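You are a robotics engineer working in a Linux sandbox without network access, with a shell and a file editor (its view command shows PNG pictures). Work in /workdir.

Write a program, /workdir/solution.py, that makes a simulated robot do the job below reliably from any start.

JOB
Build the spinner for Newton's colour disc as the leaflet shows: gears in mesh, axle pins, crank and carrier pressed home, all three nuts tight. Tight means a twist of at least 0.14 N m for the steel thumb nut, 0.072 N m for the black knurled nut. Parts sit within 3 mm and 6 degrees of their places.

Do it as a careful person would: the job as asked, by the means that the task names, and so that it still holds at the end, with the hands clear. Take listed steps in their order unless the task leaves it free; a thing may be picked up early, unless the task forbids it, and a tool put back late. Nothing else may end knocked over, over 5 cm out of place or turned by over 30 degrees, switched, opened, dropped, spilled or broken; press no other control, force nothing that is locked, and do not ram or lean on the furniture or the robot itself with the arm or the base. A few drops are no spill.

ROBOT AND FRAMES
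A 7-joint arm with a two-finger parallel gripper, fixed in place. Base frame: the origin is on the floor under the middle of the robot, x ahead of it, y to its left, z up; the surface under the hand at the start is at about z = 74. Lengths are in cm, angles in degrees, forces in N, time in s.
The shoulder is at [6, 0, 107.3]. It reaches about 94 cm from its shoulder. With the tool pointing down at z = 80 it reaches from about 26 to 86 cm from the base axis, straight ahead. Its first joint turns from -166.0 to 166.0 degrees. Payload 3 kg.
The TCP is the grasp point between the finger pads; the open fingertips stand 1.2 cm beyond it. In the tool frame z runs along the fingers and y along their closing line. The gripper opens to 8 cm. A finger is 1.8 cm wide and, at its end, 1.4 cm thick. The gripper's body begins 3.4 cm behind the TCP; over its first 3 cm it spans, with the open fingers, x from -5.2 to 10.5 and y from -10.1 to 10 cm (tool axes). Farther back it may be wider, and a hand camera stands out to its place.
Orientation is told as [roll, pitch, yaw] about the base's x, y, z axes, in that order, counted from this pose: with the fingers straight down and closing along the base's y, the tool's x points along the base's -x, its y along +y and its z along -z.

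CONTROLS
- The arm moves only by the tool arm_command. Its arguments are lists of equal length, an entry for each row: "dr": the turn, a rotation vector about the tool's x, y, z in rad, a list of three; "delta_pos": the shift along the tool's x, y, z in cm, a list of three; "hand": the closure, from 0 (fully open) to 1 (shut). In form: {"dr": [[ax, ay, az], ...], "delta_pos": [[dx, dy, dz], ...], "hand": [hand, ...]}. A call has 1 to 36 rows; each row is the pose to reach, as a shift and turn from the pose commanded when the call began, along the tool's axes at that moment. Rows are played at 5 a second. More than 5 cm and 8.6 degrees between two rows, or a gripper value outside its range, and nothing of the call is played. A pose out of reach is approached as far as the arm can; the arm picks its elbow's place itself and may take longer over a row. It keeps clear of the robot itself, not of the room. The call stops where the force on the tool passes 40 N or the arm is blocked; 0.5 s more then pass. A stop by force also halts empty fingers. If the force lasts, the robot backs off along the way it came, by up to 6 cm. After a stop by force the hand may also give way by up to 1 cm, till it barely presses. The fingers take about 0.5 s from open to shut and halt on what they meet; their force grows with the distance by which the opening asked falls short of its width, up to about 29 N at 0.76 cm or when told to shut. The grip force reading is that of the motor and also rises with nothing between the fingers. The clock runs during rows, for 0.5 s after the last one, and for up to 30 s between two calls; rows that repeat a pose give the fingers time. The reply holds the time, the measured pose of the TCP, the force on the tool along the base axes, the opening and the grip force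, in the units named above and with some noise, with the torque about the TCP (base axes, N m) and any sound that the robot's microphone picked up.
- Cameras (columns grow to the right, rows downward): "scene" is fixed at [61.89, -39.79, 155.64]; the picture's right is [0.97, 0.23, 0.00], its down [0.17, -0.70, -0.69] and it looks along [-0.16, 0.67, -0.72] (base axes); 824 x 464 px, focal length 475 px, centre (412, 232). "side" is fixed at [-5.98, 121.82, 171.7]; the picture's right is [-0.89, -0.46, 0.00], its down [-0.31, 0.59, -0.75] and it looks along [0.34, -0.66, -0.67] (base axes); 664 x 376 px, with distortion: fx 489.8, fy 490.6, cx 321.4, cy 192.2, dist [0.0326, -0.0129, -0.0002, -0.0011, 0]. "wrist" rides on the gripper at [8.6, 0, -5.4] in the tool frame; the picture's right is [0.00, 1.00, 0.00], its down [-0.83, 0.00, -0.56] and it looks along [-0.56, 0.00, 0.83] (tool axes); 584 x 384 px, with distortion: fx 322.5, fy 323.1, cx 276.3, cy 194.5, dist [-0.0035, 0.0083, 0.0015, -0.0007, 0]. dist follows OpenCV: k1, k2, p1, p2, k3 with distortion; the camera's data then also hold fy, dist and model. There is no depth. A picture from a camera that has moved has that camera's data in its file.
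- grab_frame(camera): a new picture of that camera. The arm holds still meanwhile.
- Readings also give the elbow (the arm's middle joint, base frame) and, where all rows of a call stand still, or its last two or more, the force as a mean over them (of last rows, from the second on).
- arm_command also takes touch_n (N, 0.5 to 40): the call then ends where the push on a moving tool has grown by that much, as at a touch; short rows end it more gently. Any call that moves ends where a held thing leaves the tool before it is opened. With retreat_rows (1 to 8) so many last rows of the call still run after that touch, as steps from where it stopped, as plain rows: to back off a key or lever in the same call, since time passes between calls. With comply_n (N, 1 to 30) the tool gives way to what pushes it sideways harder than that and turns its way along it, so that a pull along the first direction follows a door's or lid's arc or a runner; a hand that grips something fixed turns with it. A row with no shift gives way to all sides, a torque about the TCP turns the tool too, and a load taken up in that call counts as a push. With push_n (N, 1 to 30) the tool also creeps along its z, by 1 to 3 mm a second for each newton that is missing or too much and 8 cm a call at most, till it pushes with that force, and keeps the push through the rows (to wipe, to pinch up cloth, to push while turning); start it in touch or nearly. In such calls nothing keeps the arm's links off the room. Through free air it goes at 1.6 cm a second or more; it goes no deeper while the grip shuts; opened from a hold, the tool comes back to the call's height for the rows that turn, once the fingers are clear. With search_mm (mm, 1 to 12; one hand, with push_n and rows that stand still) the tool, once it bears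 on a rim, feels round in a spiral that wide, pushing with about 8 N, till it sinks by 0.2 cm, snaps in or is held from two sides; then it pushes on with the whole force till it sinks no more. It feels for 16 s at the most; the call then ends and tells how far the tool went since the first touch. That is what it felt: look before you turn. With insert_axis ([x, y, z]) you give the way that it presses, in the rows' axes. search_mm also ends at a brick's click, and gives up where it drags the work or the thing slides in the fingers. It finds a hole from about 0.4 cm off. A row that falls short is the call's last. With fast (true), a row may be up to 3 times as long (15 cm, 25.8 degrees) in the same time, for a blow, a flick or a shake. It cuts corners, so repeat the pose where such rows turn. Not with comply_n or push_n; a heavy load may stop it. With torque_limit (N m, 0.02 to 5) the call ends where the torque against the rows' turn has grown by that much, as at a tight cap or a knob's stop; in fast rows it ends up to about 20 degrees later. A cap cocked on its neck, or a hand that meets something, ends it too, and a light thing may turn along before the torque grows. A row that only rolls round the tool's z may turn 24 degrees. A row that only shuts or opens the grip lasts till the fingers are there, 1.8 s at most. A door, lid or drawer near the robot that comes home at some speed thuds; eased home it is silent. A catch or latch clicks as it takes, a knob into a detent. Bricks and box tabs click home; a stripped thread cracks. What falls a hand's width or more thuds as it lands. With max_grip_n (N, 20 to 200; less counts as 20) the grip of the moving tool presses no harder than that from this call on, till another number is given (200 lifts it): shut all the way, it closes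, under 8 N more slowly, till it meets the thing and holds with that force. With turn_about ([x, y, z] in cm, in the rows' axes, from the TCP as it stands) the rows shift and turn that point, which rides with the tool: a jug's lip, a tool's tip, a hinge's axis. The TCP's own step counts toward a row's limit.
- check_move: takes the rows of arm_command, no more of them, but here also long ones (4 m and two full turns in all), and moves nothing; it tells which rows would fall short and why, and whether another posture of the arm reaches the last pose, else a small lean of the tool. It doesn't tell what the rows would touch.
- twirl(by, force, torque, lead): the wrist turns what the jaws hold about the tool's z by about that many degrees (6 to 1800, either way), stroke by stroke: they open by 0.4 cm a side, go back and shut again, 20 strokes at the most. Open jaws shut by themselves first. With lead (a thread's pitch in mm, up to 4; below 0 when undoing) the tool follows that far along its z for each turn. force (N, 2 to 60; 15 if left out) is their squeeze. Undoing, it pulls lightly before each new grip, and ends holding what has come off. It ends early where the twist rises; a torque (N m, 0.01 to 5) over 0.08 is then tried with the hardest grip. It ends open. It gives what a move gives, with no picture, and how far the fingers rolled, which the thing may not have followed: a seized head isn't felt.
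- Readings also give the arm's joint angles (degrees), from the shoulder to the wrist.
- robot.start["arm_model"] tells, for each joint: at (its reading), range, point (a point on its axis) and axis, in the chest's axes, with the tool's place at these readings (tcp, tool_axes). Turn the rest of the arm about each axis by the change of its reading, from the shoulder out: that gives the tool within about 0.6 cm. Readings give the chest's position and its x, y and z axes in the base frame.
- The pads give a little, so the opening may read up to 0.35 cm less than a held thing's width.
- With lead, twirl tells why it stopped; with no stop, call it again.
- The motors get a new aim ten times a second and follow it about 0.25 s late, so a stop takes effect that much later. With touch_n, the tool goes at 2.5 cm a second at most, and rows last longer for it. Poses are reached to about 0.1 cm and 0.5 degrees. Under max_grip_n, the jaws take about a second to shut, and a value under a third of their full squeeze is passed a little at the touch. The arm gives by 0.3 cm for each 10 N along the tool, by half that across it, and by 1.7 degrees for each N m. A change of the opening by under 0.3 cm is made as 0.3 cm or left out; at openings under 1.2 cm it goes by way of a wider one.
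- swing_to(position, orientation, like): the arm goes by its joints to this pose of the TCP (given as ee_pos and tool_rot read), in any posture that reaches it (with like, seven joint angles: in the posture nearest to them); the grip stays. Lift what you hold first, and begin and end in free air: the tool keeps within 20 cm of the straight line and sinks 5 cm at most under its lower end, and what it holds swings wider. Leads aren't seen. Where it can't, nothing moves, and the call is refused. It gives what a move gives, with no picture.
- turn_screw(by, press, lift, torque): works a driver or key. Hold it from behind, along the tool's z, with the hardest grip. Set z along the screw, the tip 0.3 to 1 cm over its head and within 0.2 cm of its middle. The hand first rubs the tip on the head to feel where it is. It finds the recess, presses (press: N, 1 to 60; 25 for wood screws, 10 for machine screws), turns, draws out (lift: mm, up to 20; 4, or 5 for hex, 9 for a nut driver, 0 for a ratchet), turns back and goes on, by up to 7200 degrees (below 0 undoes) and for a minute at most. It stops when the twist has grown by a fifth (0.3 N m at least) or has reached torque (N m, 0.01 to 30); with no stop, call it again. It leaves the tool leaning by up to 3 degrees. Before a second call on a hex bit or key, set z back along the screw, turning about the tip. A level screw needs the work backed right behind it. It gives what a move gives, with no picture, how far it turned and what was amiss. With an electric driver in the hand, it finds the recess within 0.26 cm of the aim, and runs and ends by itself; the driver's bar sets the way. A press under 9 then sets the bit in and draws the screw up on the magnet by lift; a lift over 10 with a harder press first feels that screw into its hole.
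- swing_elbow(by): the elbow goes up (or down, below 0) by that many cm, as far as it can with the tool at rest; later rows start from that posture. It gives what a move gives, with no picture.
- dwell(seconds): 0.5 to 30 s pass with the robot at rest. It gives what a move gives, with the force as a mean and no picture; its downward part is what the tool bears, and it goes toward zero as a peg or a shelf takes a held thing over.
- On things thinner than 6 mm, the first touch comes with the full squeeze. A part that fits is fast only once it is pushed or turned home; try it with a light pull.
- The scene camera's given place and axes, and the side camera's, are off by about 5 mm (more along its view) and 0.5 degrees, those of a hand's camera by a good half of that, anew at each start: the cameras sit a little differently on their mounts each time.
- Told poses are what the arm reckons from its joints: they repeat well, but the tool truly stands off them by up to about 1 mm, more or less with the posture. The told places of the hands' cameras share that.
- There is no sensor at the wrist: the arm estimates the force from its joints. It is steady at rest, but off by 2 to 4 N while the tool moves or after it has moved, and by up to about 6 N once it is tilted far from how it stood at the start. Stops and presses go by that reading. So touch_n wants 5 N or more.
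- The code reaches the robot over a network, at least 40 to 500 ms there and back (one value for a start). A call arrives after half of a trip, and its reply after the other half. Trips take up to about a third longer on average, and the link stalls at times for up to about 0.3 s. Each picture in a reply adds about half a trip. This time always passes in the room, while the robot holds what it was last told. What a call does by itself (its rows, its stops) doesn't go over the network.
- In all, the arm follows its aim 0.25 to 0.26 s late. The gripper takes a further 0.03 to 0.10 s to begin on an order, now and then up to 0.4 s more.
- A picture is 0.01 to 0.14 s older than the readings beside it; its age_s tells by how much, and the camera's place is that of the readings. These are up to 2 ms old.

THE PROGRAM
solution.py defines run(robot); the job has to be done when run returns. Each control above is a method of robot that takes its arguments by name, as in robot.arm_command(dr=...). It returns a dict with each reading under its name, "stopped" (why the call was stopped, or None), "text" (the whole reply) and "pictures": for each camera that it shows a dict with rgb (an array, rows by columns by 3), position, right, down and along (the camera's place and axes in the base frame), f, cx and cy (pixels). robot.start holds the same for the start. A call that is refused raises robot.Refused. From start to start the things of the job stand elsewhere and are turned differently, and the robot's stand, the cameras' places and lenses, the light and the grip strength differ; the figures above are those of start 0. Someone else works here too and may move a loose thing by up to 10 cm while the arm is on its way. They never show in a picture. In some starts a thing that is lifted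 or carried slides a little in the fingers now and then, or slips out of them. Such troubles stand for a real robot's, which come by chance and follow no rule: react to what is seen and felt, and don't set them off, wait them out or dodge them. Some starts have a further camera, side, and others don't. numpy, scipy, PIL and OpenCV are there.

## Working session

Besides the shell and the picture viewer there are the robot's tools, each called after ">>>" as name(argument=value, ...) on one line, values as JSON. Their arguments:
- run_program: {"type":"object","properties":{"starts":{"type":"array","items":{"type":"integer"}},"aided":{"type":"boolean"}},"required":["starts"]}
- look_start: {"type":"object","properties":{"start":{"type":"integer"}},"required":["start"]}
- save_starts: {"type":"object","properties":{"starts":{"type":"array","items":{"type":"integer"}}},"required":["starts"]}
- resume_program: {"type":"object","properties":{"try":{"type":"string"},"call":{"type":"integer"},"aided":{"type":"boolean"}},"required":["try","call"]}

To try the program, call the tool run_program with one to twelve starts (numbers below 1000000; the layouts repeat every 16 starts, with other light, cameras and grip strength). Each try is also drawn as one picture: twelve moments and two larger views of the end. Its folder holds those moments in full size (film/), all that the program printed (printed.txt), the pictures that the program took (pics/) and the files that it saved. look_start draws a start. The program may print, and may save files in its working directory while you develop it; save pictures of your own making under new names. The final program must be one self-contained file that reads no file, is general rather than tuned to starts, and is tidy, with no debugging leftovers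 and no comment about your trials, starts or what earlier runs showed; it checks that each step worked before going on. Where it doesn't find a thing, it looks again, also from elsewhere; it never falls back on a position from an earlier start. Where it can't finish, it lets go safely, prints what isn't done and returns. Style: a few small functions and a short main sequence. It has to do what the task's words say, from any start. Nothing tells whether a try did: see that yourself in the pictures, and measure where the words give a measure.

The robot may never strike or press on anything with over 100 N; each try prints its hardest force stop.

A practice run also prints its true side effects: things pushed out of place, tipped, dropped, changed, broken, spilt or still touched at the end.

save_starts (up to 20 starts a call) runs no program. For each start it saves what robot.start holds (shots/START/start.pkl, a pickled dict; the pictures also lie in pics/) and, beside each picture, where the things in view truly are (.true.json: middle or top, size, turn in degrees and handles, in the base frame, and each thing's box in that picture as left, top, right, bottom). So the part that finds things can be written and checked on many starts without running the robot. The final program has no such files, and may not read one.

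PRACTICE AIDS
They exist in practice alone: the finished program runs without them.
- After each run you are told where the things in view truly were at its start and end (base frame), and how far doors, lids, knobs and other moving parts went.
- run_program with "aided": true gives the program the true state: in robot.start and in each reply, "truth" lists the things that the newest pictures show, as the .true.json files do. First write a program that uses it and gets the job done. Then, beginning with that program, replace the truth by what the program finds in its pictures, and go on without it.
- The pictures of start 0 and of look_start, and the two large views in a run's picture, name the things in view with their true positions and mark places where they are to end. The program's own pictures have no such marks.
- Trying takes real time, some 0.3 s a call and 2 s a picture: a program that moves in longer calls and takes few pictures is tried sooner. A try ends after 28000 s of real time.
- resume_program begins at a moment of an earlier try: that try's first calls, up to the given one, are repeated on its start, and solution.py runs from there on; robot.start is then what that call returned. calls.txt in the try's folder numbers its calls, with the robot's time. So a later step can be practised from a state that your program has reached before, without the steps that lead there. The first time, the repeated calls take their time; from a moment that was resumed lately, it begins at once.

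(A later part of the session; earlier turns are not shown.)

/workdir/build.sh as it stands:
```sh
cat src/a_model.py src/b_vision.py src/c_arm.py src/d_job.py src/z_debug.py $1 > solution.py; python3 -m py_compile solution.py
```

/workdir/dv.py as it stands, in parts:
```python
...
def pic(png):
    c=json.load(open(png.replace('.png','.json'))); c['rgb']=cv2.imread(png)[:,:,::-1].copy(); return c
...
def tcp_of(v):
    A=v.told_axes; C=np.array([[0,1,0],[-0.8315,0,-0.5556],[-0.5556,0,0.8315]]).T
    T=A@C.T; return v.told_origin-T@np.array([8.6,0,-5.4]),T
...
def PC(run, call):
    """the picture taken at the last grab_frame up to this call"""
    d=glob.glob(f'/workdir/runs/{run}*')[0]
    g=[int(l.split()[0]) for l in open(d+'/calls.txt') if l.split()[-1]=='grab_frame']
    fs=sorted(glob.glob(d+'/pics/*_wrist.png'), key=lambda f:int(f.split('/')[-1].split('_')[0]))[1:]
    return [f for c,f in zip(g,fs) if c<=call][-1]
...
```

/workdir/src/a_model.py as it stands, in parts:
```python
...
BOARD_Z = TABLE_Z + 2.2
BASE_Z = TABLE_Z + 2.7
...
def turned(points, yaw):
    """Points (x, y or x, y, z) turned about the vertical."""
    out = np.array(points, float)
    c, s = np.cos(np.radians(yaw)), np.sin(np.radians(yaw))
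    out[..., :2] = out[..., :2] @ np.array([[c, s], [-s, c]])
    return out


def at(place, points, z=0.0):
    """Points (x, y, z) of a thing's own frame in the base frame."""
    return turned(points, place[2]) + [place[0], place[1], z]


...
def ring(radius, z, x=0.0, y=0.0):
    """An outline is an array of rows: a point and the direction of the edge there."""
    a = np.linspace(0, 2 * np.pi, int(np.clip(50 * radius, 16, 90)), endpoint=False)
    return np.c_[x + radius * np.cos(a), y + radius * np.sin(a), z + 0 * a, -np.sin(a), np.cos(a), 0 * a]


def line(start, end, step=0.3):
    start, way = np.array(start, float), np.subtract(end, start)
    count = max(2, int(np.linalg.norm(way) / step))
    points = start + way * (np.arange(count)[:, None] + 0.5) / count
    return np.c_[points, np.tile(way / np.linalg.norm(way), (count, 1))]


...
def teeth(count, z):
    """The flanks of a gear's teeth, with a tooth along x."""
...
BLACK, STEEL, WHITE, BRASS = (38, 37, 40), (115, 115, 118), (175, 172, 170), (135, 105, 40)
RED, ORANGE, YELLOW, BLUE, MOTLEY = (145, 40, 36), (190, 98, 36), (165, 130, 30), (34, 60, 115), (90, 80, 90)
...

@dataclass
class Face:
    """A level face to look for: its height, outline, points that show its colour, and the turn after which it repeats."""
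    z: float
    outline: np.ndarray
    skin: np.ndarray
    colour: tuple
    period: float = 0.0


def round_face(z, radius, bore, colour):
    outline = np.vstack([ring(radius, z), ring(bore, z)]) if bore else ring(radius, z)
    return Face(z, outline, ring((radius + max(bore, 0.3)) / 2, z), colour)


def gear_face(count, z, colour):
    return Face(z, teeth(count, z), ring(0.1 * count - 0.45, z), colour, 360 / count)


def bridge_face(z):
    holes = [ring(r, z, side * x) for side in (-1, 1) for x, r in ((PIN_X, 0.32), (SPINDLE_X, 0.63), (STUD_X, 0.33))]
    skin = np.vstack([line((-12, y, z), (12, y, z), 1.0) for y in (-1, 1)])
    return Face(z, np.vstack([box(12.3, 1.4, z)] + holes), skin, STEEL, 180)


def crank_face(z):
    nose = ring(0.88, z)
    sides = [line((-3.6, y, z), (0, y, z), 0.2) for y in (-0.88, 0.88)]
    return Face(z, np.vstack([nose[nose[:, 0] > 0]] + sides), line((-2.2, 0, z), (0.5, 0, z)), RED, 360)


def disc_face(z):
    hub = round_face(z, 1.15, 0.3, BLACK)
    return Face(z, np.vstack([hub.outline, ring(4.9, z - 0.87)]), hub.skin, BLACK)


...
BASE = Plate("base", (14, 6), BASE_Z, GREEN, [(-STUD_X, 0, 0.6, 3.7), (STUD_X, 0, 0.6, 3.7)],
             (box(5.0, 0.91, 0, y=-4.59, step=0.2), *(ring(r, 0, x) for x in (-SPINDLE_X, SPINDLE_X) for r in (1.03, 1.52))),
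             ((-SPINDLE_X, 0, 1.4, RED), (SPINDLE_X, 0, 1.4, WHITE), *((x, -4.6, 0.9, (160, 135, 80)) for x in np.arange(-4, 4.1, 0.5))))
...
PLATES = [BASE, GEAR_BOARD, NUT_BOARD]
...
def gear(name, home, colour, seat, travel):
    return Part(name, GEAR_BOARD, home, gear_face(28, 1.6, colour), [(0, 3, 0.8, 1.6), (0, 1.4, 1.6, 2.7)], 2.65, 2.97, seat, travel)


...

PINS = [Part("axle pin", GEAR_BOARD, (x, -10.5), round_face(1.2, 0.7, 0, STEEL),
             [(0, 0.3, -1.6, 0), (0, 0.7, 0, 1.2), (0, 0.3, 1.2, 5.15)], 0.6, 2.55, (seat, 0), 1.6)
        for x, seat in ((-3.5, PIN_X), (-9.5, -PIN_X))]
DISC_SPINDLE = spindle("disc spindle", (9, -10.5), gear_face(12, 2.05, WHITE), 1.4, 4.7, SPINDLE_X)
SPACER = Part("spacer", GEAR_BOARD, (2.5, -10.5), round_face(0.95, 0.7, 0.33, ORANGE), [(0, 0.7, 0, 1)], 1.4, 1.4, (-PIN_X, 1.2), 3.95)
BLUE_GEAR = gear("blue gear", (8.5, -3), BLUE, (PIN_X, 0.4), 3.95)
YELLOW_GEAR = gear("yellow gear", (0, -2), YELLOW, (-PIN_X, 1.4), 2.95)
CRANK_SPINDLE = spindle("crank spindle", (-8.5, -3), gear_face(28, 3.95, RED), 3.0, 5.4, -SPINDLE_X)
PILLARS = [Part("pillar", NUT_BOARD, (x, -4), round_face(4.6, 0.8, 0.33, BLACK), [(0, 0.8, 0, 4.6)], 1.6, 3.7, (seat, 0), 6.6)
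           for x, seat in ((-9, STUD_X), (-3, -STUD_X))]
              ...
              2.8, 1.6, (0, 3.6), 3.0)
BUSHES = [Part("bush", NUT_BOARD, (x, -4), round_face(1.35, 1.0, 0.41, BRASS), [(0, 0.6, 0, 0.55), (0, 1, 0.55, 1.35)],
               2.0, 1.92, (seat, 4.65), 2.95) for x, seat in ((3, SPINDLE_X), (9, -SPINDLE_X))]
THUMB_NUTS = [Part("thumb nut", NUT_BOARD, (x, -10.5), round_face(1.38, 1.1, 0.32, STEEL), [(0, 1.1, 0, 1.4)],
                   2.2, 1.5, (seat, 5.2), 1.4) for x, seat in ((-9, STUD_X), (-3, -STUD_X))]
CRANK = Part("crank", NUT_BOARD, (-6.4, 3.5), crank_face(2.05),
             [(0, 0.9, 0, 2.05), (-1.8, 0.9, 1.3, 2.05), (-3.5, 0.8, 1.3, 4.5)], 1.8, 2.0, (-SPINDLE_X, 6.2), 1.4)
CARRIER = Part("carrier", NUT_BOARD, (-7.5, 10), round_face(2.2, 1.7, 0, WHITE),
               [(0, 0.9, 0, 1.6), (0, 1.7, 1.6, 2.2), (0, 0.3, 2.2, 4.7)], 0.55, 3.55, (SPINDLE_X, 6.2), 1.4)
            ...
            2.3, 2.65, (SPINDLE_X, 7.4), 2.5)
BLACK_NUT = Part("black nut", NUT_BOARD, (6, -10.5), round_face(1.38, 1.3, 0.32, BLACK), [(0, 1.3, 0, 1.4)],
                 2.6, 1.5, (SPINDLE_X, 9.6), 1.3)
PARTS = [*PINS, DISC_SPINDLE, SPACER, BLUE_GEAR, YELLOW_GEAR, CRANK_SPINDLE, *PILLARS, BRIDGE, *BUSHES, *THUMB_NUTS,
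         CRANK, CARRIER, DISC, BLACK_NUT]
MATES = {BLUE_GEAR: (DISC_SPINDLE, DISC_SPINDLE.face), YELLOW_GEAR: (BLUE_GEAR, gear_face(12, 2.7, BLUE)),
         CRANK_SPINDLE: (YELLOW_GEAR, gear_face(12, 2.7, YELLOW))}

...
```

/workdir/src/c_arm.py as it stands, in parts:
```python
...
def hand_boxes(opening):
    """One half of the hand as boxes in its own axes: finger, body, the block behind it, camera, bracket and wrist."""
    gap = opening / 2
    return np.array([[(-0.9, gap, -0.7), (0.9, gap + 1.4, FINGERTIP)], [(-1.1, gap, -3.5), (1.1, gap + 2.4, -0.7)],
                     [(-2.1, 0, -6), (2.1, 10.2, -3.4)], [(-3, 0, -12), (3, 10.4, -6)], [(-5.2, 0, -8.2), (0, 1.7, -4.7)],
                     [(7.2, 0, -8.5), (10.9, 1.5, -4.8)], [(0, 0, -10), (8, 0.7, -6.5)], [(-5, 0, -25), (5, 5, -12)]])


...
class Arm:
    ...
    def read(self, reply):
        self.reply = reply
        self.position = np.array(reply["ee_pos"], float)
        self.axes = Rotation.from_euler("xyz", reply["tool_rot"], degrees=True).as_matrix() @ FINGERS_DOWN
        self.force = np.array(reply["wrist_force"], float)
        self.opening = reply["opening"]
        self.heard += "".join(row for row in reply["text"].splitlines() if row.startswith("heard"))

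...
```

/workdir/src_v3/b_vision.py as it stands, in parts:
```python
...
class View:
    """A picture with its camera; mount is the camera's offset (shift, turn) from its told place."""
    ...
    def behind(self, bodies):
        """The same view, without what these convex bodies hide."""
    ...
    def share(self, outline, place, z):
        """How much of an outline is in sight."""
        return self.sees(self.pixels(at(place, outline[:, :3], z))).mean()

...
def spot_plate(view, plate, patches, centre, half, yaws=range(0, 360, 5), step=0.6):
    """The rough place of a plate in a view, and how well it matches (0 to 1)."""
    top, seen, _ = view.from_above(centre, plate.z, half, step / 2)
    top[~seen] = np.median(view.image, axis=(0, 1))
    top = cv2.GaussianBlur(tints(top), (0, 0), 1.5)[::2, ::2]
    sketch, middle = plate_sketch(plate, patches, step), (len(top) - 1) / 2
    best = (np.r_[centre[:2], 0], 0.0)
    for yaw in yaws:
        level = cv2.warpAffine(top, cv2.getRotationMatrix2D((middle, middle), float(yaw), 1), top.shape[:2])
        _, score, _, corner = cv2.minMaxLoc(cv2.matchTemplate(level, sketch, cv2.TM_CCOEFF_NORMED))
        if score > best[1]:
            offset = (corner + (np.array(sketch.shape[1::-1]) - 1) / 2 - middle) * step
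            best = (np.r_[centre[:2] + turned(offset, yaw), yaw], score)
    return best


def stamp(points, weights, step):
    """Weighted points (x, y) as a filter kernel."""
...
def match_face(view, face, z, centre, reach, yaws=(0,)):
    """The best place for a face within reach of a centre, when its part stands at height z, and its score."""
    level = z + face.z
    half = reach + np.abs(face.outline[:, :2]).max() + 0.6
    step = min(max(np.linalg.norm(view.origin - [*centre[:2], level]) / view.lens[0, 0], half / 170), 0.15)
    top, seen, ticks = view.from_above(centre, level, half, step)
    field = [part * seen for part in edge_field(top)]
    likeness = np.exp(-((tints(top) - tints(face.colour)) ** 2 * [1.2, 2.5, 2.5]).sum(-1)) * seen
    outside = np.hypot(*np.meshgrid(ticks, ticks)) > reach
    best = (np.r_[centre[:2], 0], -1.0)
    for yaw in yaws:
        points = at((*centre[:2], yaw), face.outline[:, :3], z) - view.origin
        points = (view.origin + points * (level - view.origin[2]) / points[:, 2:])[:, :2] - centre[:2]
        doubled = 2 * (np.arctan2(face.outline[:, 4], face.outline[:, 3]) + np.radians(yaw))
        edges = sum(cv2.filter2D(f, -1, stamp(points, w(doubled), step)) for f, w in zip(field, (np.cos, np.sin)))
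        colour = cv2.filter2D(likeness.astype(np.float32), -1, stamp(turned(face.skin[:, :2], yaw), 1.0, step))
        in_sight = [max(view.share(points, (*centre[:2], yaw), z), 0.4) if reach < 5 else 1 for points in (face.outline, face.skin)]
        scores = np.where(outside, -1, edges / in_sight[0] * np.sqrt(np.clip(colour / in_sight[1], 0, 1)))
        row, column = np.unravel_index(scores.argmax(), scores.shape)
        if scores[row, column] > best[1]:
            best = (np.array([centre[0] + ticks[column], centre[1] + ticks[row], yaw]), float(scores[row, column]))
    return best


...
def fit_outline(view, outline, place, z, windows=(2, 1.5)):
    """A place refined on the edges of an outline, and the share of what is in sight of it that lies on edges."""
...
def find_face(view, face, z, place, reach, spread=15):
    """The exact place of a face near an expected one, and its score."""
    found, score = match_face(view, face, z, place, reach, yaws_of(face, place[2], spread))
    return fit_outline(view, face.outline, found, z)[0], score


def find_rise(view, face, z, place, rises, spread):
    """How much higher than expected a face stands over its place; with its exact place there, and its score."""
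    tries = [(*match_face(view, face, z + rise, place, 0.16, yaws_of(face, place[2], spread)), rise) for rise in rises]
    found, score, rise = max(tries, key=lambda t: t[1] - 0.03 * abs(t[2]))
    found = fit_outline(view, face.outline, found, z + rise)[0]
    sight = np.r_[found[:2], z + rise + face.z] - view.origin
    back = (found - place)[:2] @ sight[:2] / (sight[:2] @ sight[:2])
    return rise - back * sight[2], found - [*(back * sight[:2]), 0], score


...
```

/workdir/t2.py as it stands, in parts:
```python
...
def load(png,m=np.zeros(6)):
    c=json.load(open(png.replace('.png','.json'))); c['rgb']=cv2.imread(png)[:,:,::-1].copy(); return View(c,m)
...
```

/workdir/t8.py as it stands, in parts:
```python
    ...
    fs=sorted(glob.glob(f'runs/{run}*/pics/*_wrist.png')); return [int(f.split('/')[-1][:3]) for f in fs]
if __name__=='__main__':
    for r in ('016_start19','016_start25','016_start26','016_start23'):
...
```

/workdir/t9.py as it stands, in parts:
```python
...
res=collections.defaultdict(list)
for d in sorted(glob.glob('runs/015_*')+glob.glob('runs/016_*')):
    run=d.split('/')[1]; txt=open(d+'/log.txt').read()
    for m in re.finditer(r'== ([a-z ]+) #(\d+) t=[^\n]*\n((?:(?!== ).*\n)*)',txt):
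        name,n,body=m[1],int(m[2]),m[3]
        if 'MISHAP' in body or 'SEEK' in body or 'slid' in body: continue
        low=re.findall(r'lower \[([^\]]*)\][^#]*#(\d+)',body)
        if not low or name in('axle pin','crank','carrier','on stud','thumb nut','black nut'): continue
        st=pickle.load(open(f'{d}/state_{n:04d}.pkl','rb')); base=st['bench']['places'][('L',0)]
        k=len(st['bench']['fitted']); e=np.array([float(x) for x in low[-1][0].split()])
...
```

```bash
cd /workdir && python3 - <<'E'
def sub(path, a, b, n=1):
    s=open(path).read(); assert s.count(a)==n,(a,s.count(a)); open(path,'w').write(s.replace(a,b))
M='src/a_model.py'; Vn='src/b_vision.py'
sub(M,'''@dataclass
class Face:
    """A level face to look for: its height, outline, points that show its colour, and the turn after which it repeats."""
    z: float
    outline: np.ndarray
    skin: np.ndarray
    colour: tuple
    period: float = 0.0


def round_face(z, radius, bore, colour):
    outline = np.vstack([ring(radius, z), ring(bore, z)]) if bore else ring(radius, z)
    return Face(z, outline, ring((radius + max(bore, 0.3)) / 2, z), colour)


def gear_face(count, z, colour):
    return Face(z, teeth(count, z), ring(0.1 * count - 0.45, z), colour, 360 / count)
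''','''@dataclass
class Face:
    """What a thing shows from above."""
    z: float
    outline: np.ndarray
    skin: np.ndarray            # points that show its colour
    colour: tuple
    period: float = 0.0         # the turn after which it repeats
    skirt: np.ndarray = None    # the lower rim of its wall
    gaps: np.ndarray = None     # lines along which it has no edge

    def seen_from(self, eye, place):
        """The outline, with the side of the lower rim that faces the eye."""
        if self.skirt is None:
            return self.outline
        rim = self.skirt[:, :2]
        return np.vstack([self.outline, self.skirt[((turned(eye[:2] - place[:2], -place[2]) - rim) * rim).sum(1) > 0]])


def round_face(z, radius, bore, wall, colour):
    outline = np.vstack([ring(radius, z), ring(bore, z)]) if bore else ring(radius, z)
    return Face(z, outline, ring((radius + max(bore, 0.3)) / 2, z), colour, 0, ring(radius, z - wall) if wall else None)


def gear_face(count, z, wall, colour):
    return Face(z, teeth(count, z), ring(0.1 * count - 0.45, z), colour, 360 / count, teeth(count, z - wall) if wall else None)
''')
sub(M,'''    nose = ring(0.88, z)
    sides = [line((-3.6, y, z), (0, y, z), 0.2) for y in (-0.88, 0.88)]
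    return Face(z, np.vstack([nose[nose[:, 0] > 0]] + sides), line((-2.2, 0, z), (0.5, 0, z)), RED, 360)''',
'''    nose = ring(0.88, z)
    sides = [line((-3.6, y, z), (0, y, z), 0.2) for y in (-0.88, 0.88)]
    return Face(z, np.vstack([nose[nose[:, 0] > 0]] + sides), line((-2.2, 0, z), (0.5, 0, z)), RED, 360, ring(0.88, 0))''')
sub(M,'round_face(z, 1.15, 0.3, BLACK)','round_face(z, 1.15, 0.3, 0, BLACK)')
sub(M,'gear_face(28, 1.6, colour)','gear_face(28, 1.6, 0.8, colour)')
sub(M,'round_face(1.2, 0.7, 0, STEEL)','round_face(1.2, 0.7, 0, 1.2, STEEL)')
sub(M,'gear_face(12, 2.05, WHITE)','gear_face(12, 2.05, 0.85, WHITE)')
sub(M,'round_face(0.95, 0.7, 0.33, ORANGE)','round_face(0.95, 0.7, 0.33, 0.95, ORANGE)')
sub(M,'gear_face(28, 3.95, RED)','gear_face(28, 3.95, 0.85, RED)')
sub(M,'round_face(4.6, 0.8, 0.33, BLACK)','round_face(4.6, 0.8, 0.33, 4.6, BLACK)')
sub(M,'round_face(1.35, 1.0, 0.41, BRASS)','round_face(1.35, 1.0, 0.41, 0.8, BRASS)')
sub(M,'round_face(1.38, 1.1, 0.32, STEEL)','round_face(1.38, 1.1, 0.32, 1.38, STEEL)')
sub(M,'round_face(2.2, 1.7, 0, WHITE)','round_face(2.2, 1.7, 0, 0.6, WHITE)')
sub(M,'round_face(1.38, 1.3, 0.32, BLACK)','round_face(1.38, 1.3, 0.32, 1.38, BLACK)')
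sub(M,'gear_face(12, 2.7, BLUE)','gear_face(12, 2.7, 0, BLUE)')
sub(M,'gear_face(12, 2.7, YELLOW)','gear_face(12, 2.7, 0, YELLOW)')
sub(Vn,'''    for yaw in yaws:
        points = at((*centre[:2], yaw), face.outline[:, :3], z) - view.origin
        points = (view.origin + points * (level - view.origin[2]) / points[:, 2:])[:, :2] - centre[:2]
        doubled = 2 * (np.arctan2(face.outline[:, 4], face.outline[:, 3]) + np.radians(yaw))
        edges = sum(cv2.filter2D(f, -1, stamp(points, w(doubled), step)) for f, w in zip(field, (np.cos, np.sin)))
        colour = cv2.filter2D(likeness.astype(np.float32), -1, stamp(turned(face.skin[:, :2], yaw), 1.0, step))
        in_sight = [max(view.share(points, (*centre[:2], yaw), z), 0.4) if reach < 5 else 1 for points in (face.outline, face.skin)]
''','''
    def flat(points, yaw):
        """Where points of the face appear in the level plane, from its centre."""
        rays = at((*centre[:2], yaw), points, z) - view.origin
        return (view.origin + rays * (level - view.origin[2]) / rays[:, 2:])[:, :2] - centre[:2]

    def along(outline, yaw):
        """For each cell, how well edges run along an outline that is centred there."""
        points = flat(outline[:, :3], yaw)
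        dx, dy = (flat(outline[:, :3] + 0.01 * outline[:, 3:], yaw) - points).T
        return sum(cv2.filter2D(f, -1, stamp(points, w(2 * np.arctan2(dy, dx)), step)) for f, w in zip(field, (np.cos, np.sin)))
    for yaw in yaws:
        outline = face.seen_from(view.origin, (*centre[:2], yaw))
        edges = along(outline, yaw) - (0 if face.gaps is None else np.maximum(along(face.gaps, yaw), 0))
        colour = cv2.filter2D(likeness.astype(np.float32), -1, stamp(flat(face.skin[:, :3], yaw), 1.0, step))
        in_sight = [max(view.share(points, (*centre[:2], yaw), z), 0.4) if reach < 5 else 1 for points in (outline, face.skin)]
''')
sub(Vn,'''    half = reach + np.abs(face.outline[:, :2]).max() + 0.6''','''    half = reach + np.abs(face.outline[:, :2]).max() + 2''')
sub(Vn,'return fit_outline(view, face.outline, found, z)[0], score','return fit_outline(view, face.seen_from(view.origin, found), found, z)[0], score')
sub(Vn,'found = fit_outline(view, face.outline, found, z + rise)[0]','found = fit_outline(view, face.seen_from(view.origin, found), found, z + rise)[0]')
E
cat > mkset.py <<'E'
"""labelled pictures: (kind, part index, png, mount, place, z, opening)"""
from dv import *
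import re
out=[]
for d in sorted(glob.glob('runs/015_*')+glob.glob('runs/016_*')):
    run=d.split('/')[1]; txt=open(d+'/log.txt').read()
    marks=[(m[1],int(m[2]),m[3]) for m in re.finditer(r'== ([a-z ]+) #(\d+) t=[^\n]*\n((?:(?!== ).*\n)*)',txt)]
    g=[int(l.split()[0]) for l in open(d+'/calls.txt') if l.split()[-1]=='grab_frame']
    for (name,n,body),(_,n2,_) in zip(marks,marks[1:]):
        if name=='on stud' or 'SEEK' in body or 'SEARCH' in body: continue
        st=pickle.load(open(f'{d}/state_{n:04d}.pkl','rb')); st2=pickle.load(open(f'{d}/state_{n2:04d}.pkl','rb'))
        k=len(st['bench']['fitted']); part=PARTS[k]; mount=st['arm']['mount']
        if st['bench']['strays'].get(('P',k)) is not None or st['bench']['hold']: continue
        pl=lambda s,p: s['bench']['places'][('L',PLATES.index(p))]
        home=np.r_[at(pl(st2,part.board),[*part.home,0])[:2],pl(st2,part.board)[2]]
        seat=np.r_[at(pl(st2,BASE),[part.seat[0],0,0])[:2],pl(st2,BASE)[2]]
        h=re.search(r'grip ([\d.]+) .*hold\(\[([^\]]*)\],([\d.]+),([-\d.]+)\)',body); ih=re.search(r'in hand.*open ([\d.]+)',body)
        cs=[c for c in g if n<c<=n2]; got=False
        for c in cs:
            f=PC(run,c); tcp,T=tcp_of(View(pic(f))); yaw=np.degrees(np.arctan2(-T[1,0],-T[0,0]))
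            if np.linalg.norm(tcp[:2]-home[:2])<0.6: out.append(('home',k,f,mount,home,BOARD_Z,8))
            elif ih and h and not got and np.linalg.norm(tcp[:2]-seat[:2])<0.7 and abs(tcp[2]-94)<0.4:
                got=True; off=np.array([float(x) for x in h[2].split()])
                out.append(('hand',k,f,mount,np.r_[tcp[:2]+turned(off,yaw),yaw+float(h[4])],tcp[2]-float(h[3]),float(ih[1])))
            elif c==cs[-1] and 'seated' in body and 'shut on nothing' not in body and (part is not CRANK or 'snap' in body) and ('MISHAP' not in body or part is CRANK):
                out.append(('seat',k,f,mount,seat,BASE_Z+part.seat[1],8))
pickle.dump(out,open('set.pkl','wb')); print(len(out))
E
cat >> dv.py <<'E'
def wview(f, mount, opening):
    v=View(pic(f),mount); tcp,T=tcp_of(v)
    corners=[np.array(list(itertools.product(*finger.T))) for finger in hand_boxes(opening)[:2]]
    return v.behind([tcp+(p*[1,s,1])@T.T for p in corners for s in (-1,1)])
E
python3 mkset.py && cat > t10.py <<'E'
from dv import *
import dataclasses,collections,sys
from multiprocessing import Pool
cv2.setNumThreads(1)
S=pickle.load(open('set.pkl','rb'))
def one(e):
    kind,k,f,mount,place,z,op=e; part=PARTS[k]; v=wview(f,mount,op); r=[]
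    for face in (dataclasses.replace(part.face,skirt=None),part.face):
        if kind=='home':
            p,s=find_face(v,face,z,place,1.2); r.append((np.linalg.norm((p-place)[:2]),s))
        else:
            rises=np.arange(0.15,-1.6,-0.15) if kind=='hand' else np.arange(-0.15,2.1,0.15)
            rise,p,s=find_rise(v,face,z,place,rises,(2*(part in MATES)) if kind=='hand' else 15 if part in (*MATES,DISC_SPINDLE) else 2); r.append((rise,s))
    return (part.name,kind),r
if __name__=='__main__':
    seen=collections.Counter(); T=[]
    for e in S[::-1]:
        key=(PARTS[e[1]].name,e[0]); seen[key]+=1
        if seen[key]<=12 and PARTS[e[1]].face.skirt is not None: T.append(e)
    R=collections.defaultdict(list)
    for key,r in Pool(2).map(one,T): R[key].append(r)
    for key in sorted(R):
        a=np.array(R[key]); 
        print(f'{key[0]:13s} {key[1]} n={len(a):2d} ', ' | '.join(f'bad {int((abs(a[:,i,0])>0.3).sum())} med {np.median(a[:,i,0]):5.2f} sd {1.48*np.median(abs(a[:,i,0]-np.median(a[:,i,0]))):.2f} score {a[:,i,1].min():.2f}/{np.median(a[:,i,1]):.2f}' for i in (0,1)))
E
time python3 t10.py
```

```text
431
axle pin      hand n=12  bad 12 med -1.29 sd 0.09 score 0.44/0.60 | bad 4 med -0.19 sd 0.18 score 0.31/0.33
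axle pin      home n=12  bad 0 med  0.02 sd 0.01 score 0.43/0.54 | bad 0 med  0.03 sd 0.00 score 0.46/0.56
axle pin      seat n=12  bad 0 med  0.02 sd 0.05 score 0.63/0.70 | bad 0 med  0.01 sd 0.05 score 0.59/0.67
black nut     hand n= 1  bad 0 med -0.15 sd 0.00 score 0.76/0.76 | bad 0 med -0.15 sd 0.00 score 0.58/0.58
black nut     home n= 1  bad 0 med  0.03 sd 0.00 score 0.85/0.85 | bad 0 med  0.03 sd 0.00 score 0.81/0.81
blue gear     hand n=12  bad 5 med -0.22 sd 0.22 score 0.19/0.29 | bad 1 med -0.13 sd 0.06 score 0.22/0.33
blue gear     home n=12  bad 0 med  0.02 sd 0.01 score 0.59/0.70 | bad 0 med  0.02 sd 0.01 score 0.51/0.61
blue gear     seat n=12  bad 0 med -0.04 sd 0.08 score 0.51/0.59 | bad 0 med -0.05 sd 0.09 score 0.43/0.49
bush          hand n= 9  bad 0 med -0.12 sd 0.10 score 0.72/0.77 | bad 0 med -0.12 sd 0.09 score 0.55/0.72
bush          home n= 9  bad 0 med  0.06 sd 0.02 score 0.79/0.81 | bad 0 med  0.07 sd 0.03 score 0.76/0.79
bush          seat n= 8  bad 0 med  0.00 sd 0.08 score 0.47/0.52 | bad 0 med  0.00 sd 0.13 score 0.53/0.55
carrier       hand n= 1  bad 1 med -0.96 sd 0.00 score 0.63/0.63 | bad 1 med -0.92 sd 0.00 score 0.48/0.48
carrier       home n= 1  bad 0 med  0.05 sd 0.00 score 0.88/0.88 | bad 0 med  0.05 sd 0.00 score 0.89/0.89
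carrier       seat n= 1  bad 0 med  0.06 sd 0.00 score 0.80/0.80 | bad 0 med  0.04 sd 0.00 score 0.84/0.84
crank         hand n= 3  bad 3 med -1.25 sd 0.06 score 0.52/0.57 | bad 1 med -0.10 sd 0.00 score 0.35/0.41
crank         home n= 3  bad 2 med  0.76 sd 0.10 score 0.81/0.84 | bad 0 med  0.08 sd 0.00 score 0.82/0.85
crank         seat n= 1  bad 1 med  2.24 sd 0.00 score 0.64/0.64 | bad 1 med  2.04 sd 0.00 score 0.64/0.64
crank spindle hand n=12  bad 0 med -0.10 sd 0.06 score 0.34/0.52 | bad 0 med -0.10 sd 0.05 score 0.34/0.49
crank spindle home n=12  bad 0 med  0.05 sd 0.01 score 0.47/0.54 | bad 0 med  0.06 sd 0.01 score 0.49/0.56
crank spindle seat n=12  bad 0 med  0.07 sd 0.07 score 0.54/0.64 | bad 0 med  0.08 sd 0.06 score 0.49/0.55
disc spindle  hand n=10  bad 2 med -0.17 sd 0.04 score 0.20/0.28 | bad 1 med -0.15 sd 0.05 score 0.17/0.30
disc spindle  home n=10  bad 0 med  0.04 sd 0.01 score 0.67/0.76 | bad 0 med  0.04 sd 0.01 score 0.58/0.64
disc spindle  seat n=10  bad 0 med -0.06 sd 0.03 score 0.71/0.75 | bad 0 med -0.05 sd 0.03 score 0.58/0.64
pillar        hand n=12  bad 0 med -0.16 sd 0.05 score 0.12/0.75 | bad 0 med -0.15 sd 0.06 score 0.09/0.49
pillar        home n=12  bad 0 med  0.05 sd 0.03 score 0.83/0.87 | bad 0 med  0.04 sd 0.02 score 0.85/0.89
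pillar        seat n=12  bad 1 med -0.05 sd 0.10 score 0.23/0.34 | bad 0 med -0.05 sd 0.07 score 0.23/0.36
spacer        hand n=12  bad 0 med -0.11 sd 0.04 score 0.57/0.62 | bad 0 med -0.10 sd 0.03 score 0.58/0.65
spacer        home n=12  bad 0 med  0.04 sd 0.03 score 0.81/0.86 | bad 0 med  0.03 sd 0.03 score 0.82/0.88
spacer        seat n=12  bad 0 med  0.03 sd 0.10 score 0.41/0.50 | bad 0 med  0.04 sd 0.11 score 0.50/0.58
thumb nut     hand n= 9  bad 0 med -0.15 sd 0.05 score 0.58/0.65 | bad 0 med -0.15 sd 0.05 score 0.36/0.42
thumb nut     home n=10  bad 0 med  0.04 sd 0.02 score 0.80/0.87 | bad 0 med  0.04 sd 0.01 score 0.74/0.78
thumb nut     seat n= 6  bad 0 med -0.13 sd 0.04 score 0.61/0.66 | bad 0 med -0.15 sd 0.04 score 0.56/0.62
yellow gear   hand n=12  bad 0 med -0.13 sd 0.03 score 0.22/0.42 | bad 0 med -0.14 sd 0.05 score 0.27/0.40
yellow gear   home n=12  bad 0 med  0.06 sd 0.01 score 0.67/0.73 | bad 0 med  0.06 sd 0.02 score 0.58/0.63
yellow gear   seat n=12  bad 0 med  0.08 sd 0.08 score 0.72/0.79 | bad 0 med  0.07 sd 0.09 score 0.64/0.66
real	2m4.262s
user	3m58.404s
sys	0m3.839s
```

```bash
cd /workdir && wc -l src/*.py && cat build.sh rs.py
```

```text
  246 src/a_model.py
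  228 src/b_vision.py
  169 src/c_arm.py
  559 src/d_job.py
   59 src/z_debug.py
 1261 total
cat src/a_model.py src/b_vision.py src/c_arm.py src/d_job.py src/z_debug.py $1 > solution.py; python3 -m py_compile solution.py
"""rs.py RUN CALL [extra.py]: builds a solution that resumes from a saved state"""
import sys,glob,base64,subprocess
run,call=sys.argv[1],int(sys.argv[2])
f=glob.glob(f'runs/{run}*/state_{call:04d}.pkl')[0]
blob=base64.b64encode(open(f,'rb').read()).decode()
body=open(sys.argv[3]).read() if len(sys.argv)>3 else '''
def go(bench):
    assemble(bench)
'''
open('/tmp/extra.py','w').write(body+f'''
def run(robot):
    bench = RESTORE(robot, "{blob}")
    try:
        go(bench)
    except Exception:
        import traceback; LOG(traceback.format_exc()[-900:]); LOG(SAID(bench.arm))
''')
subprocess.run('sh build.sh /tmp/extra.py',shell=True)
print(f.split('/')[1],call)
```

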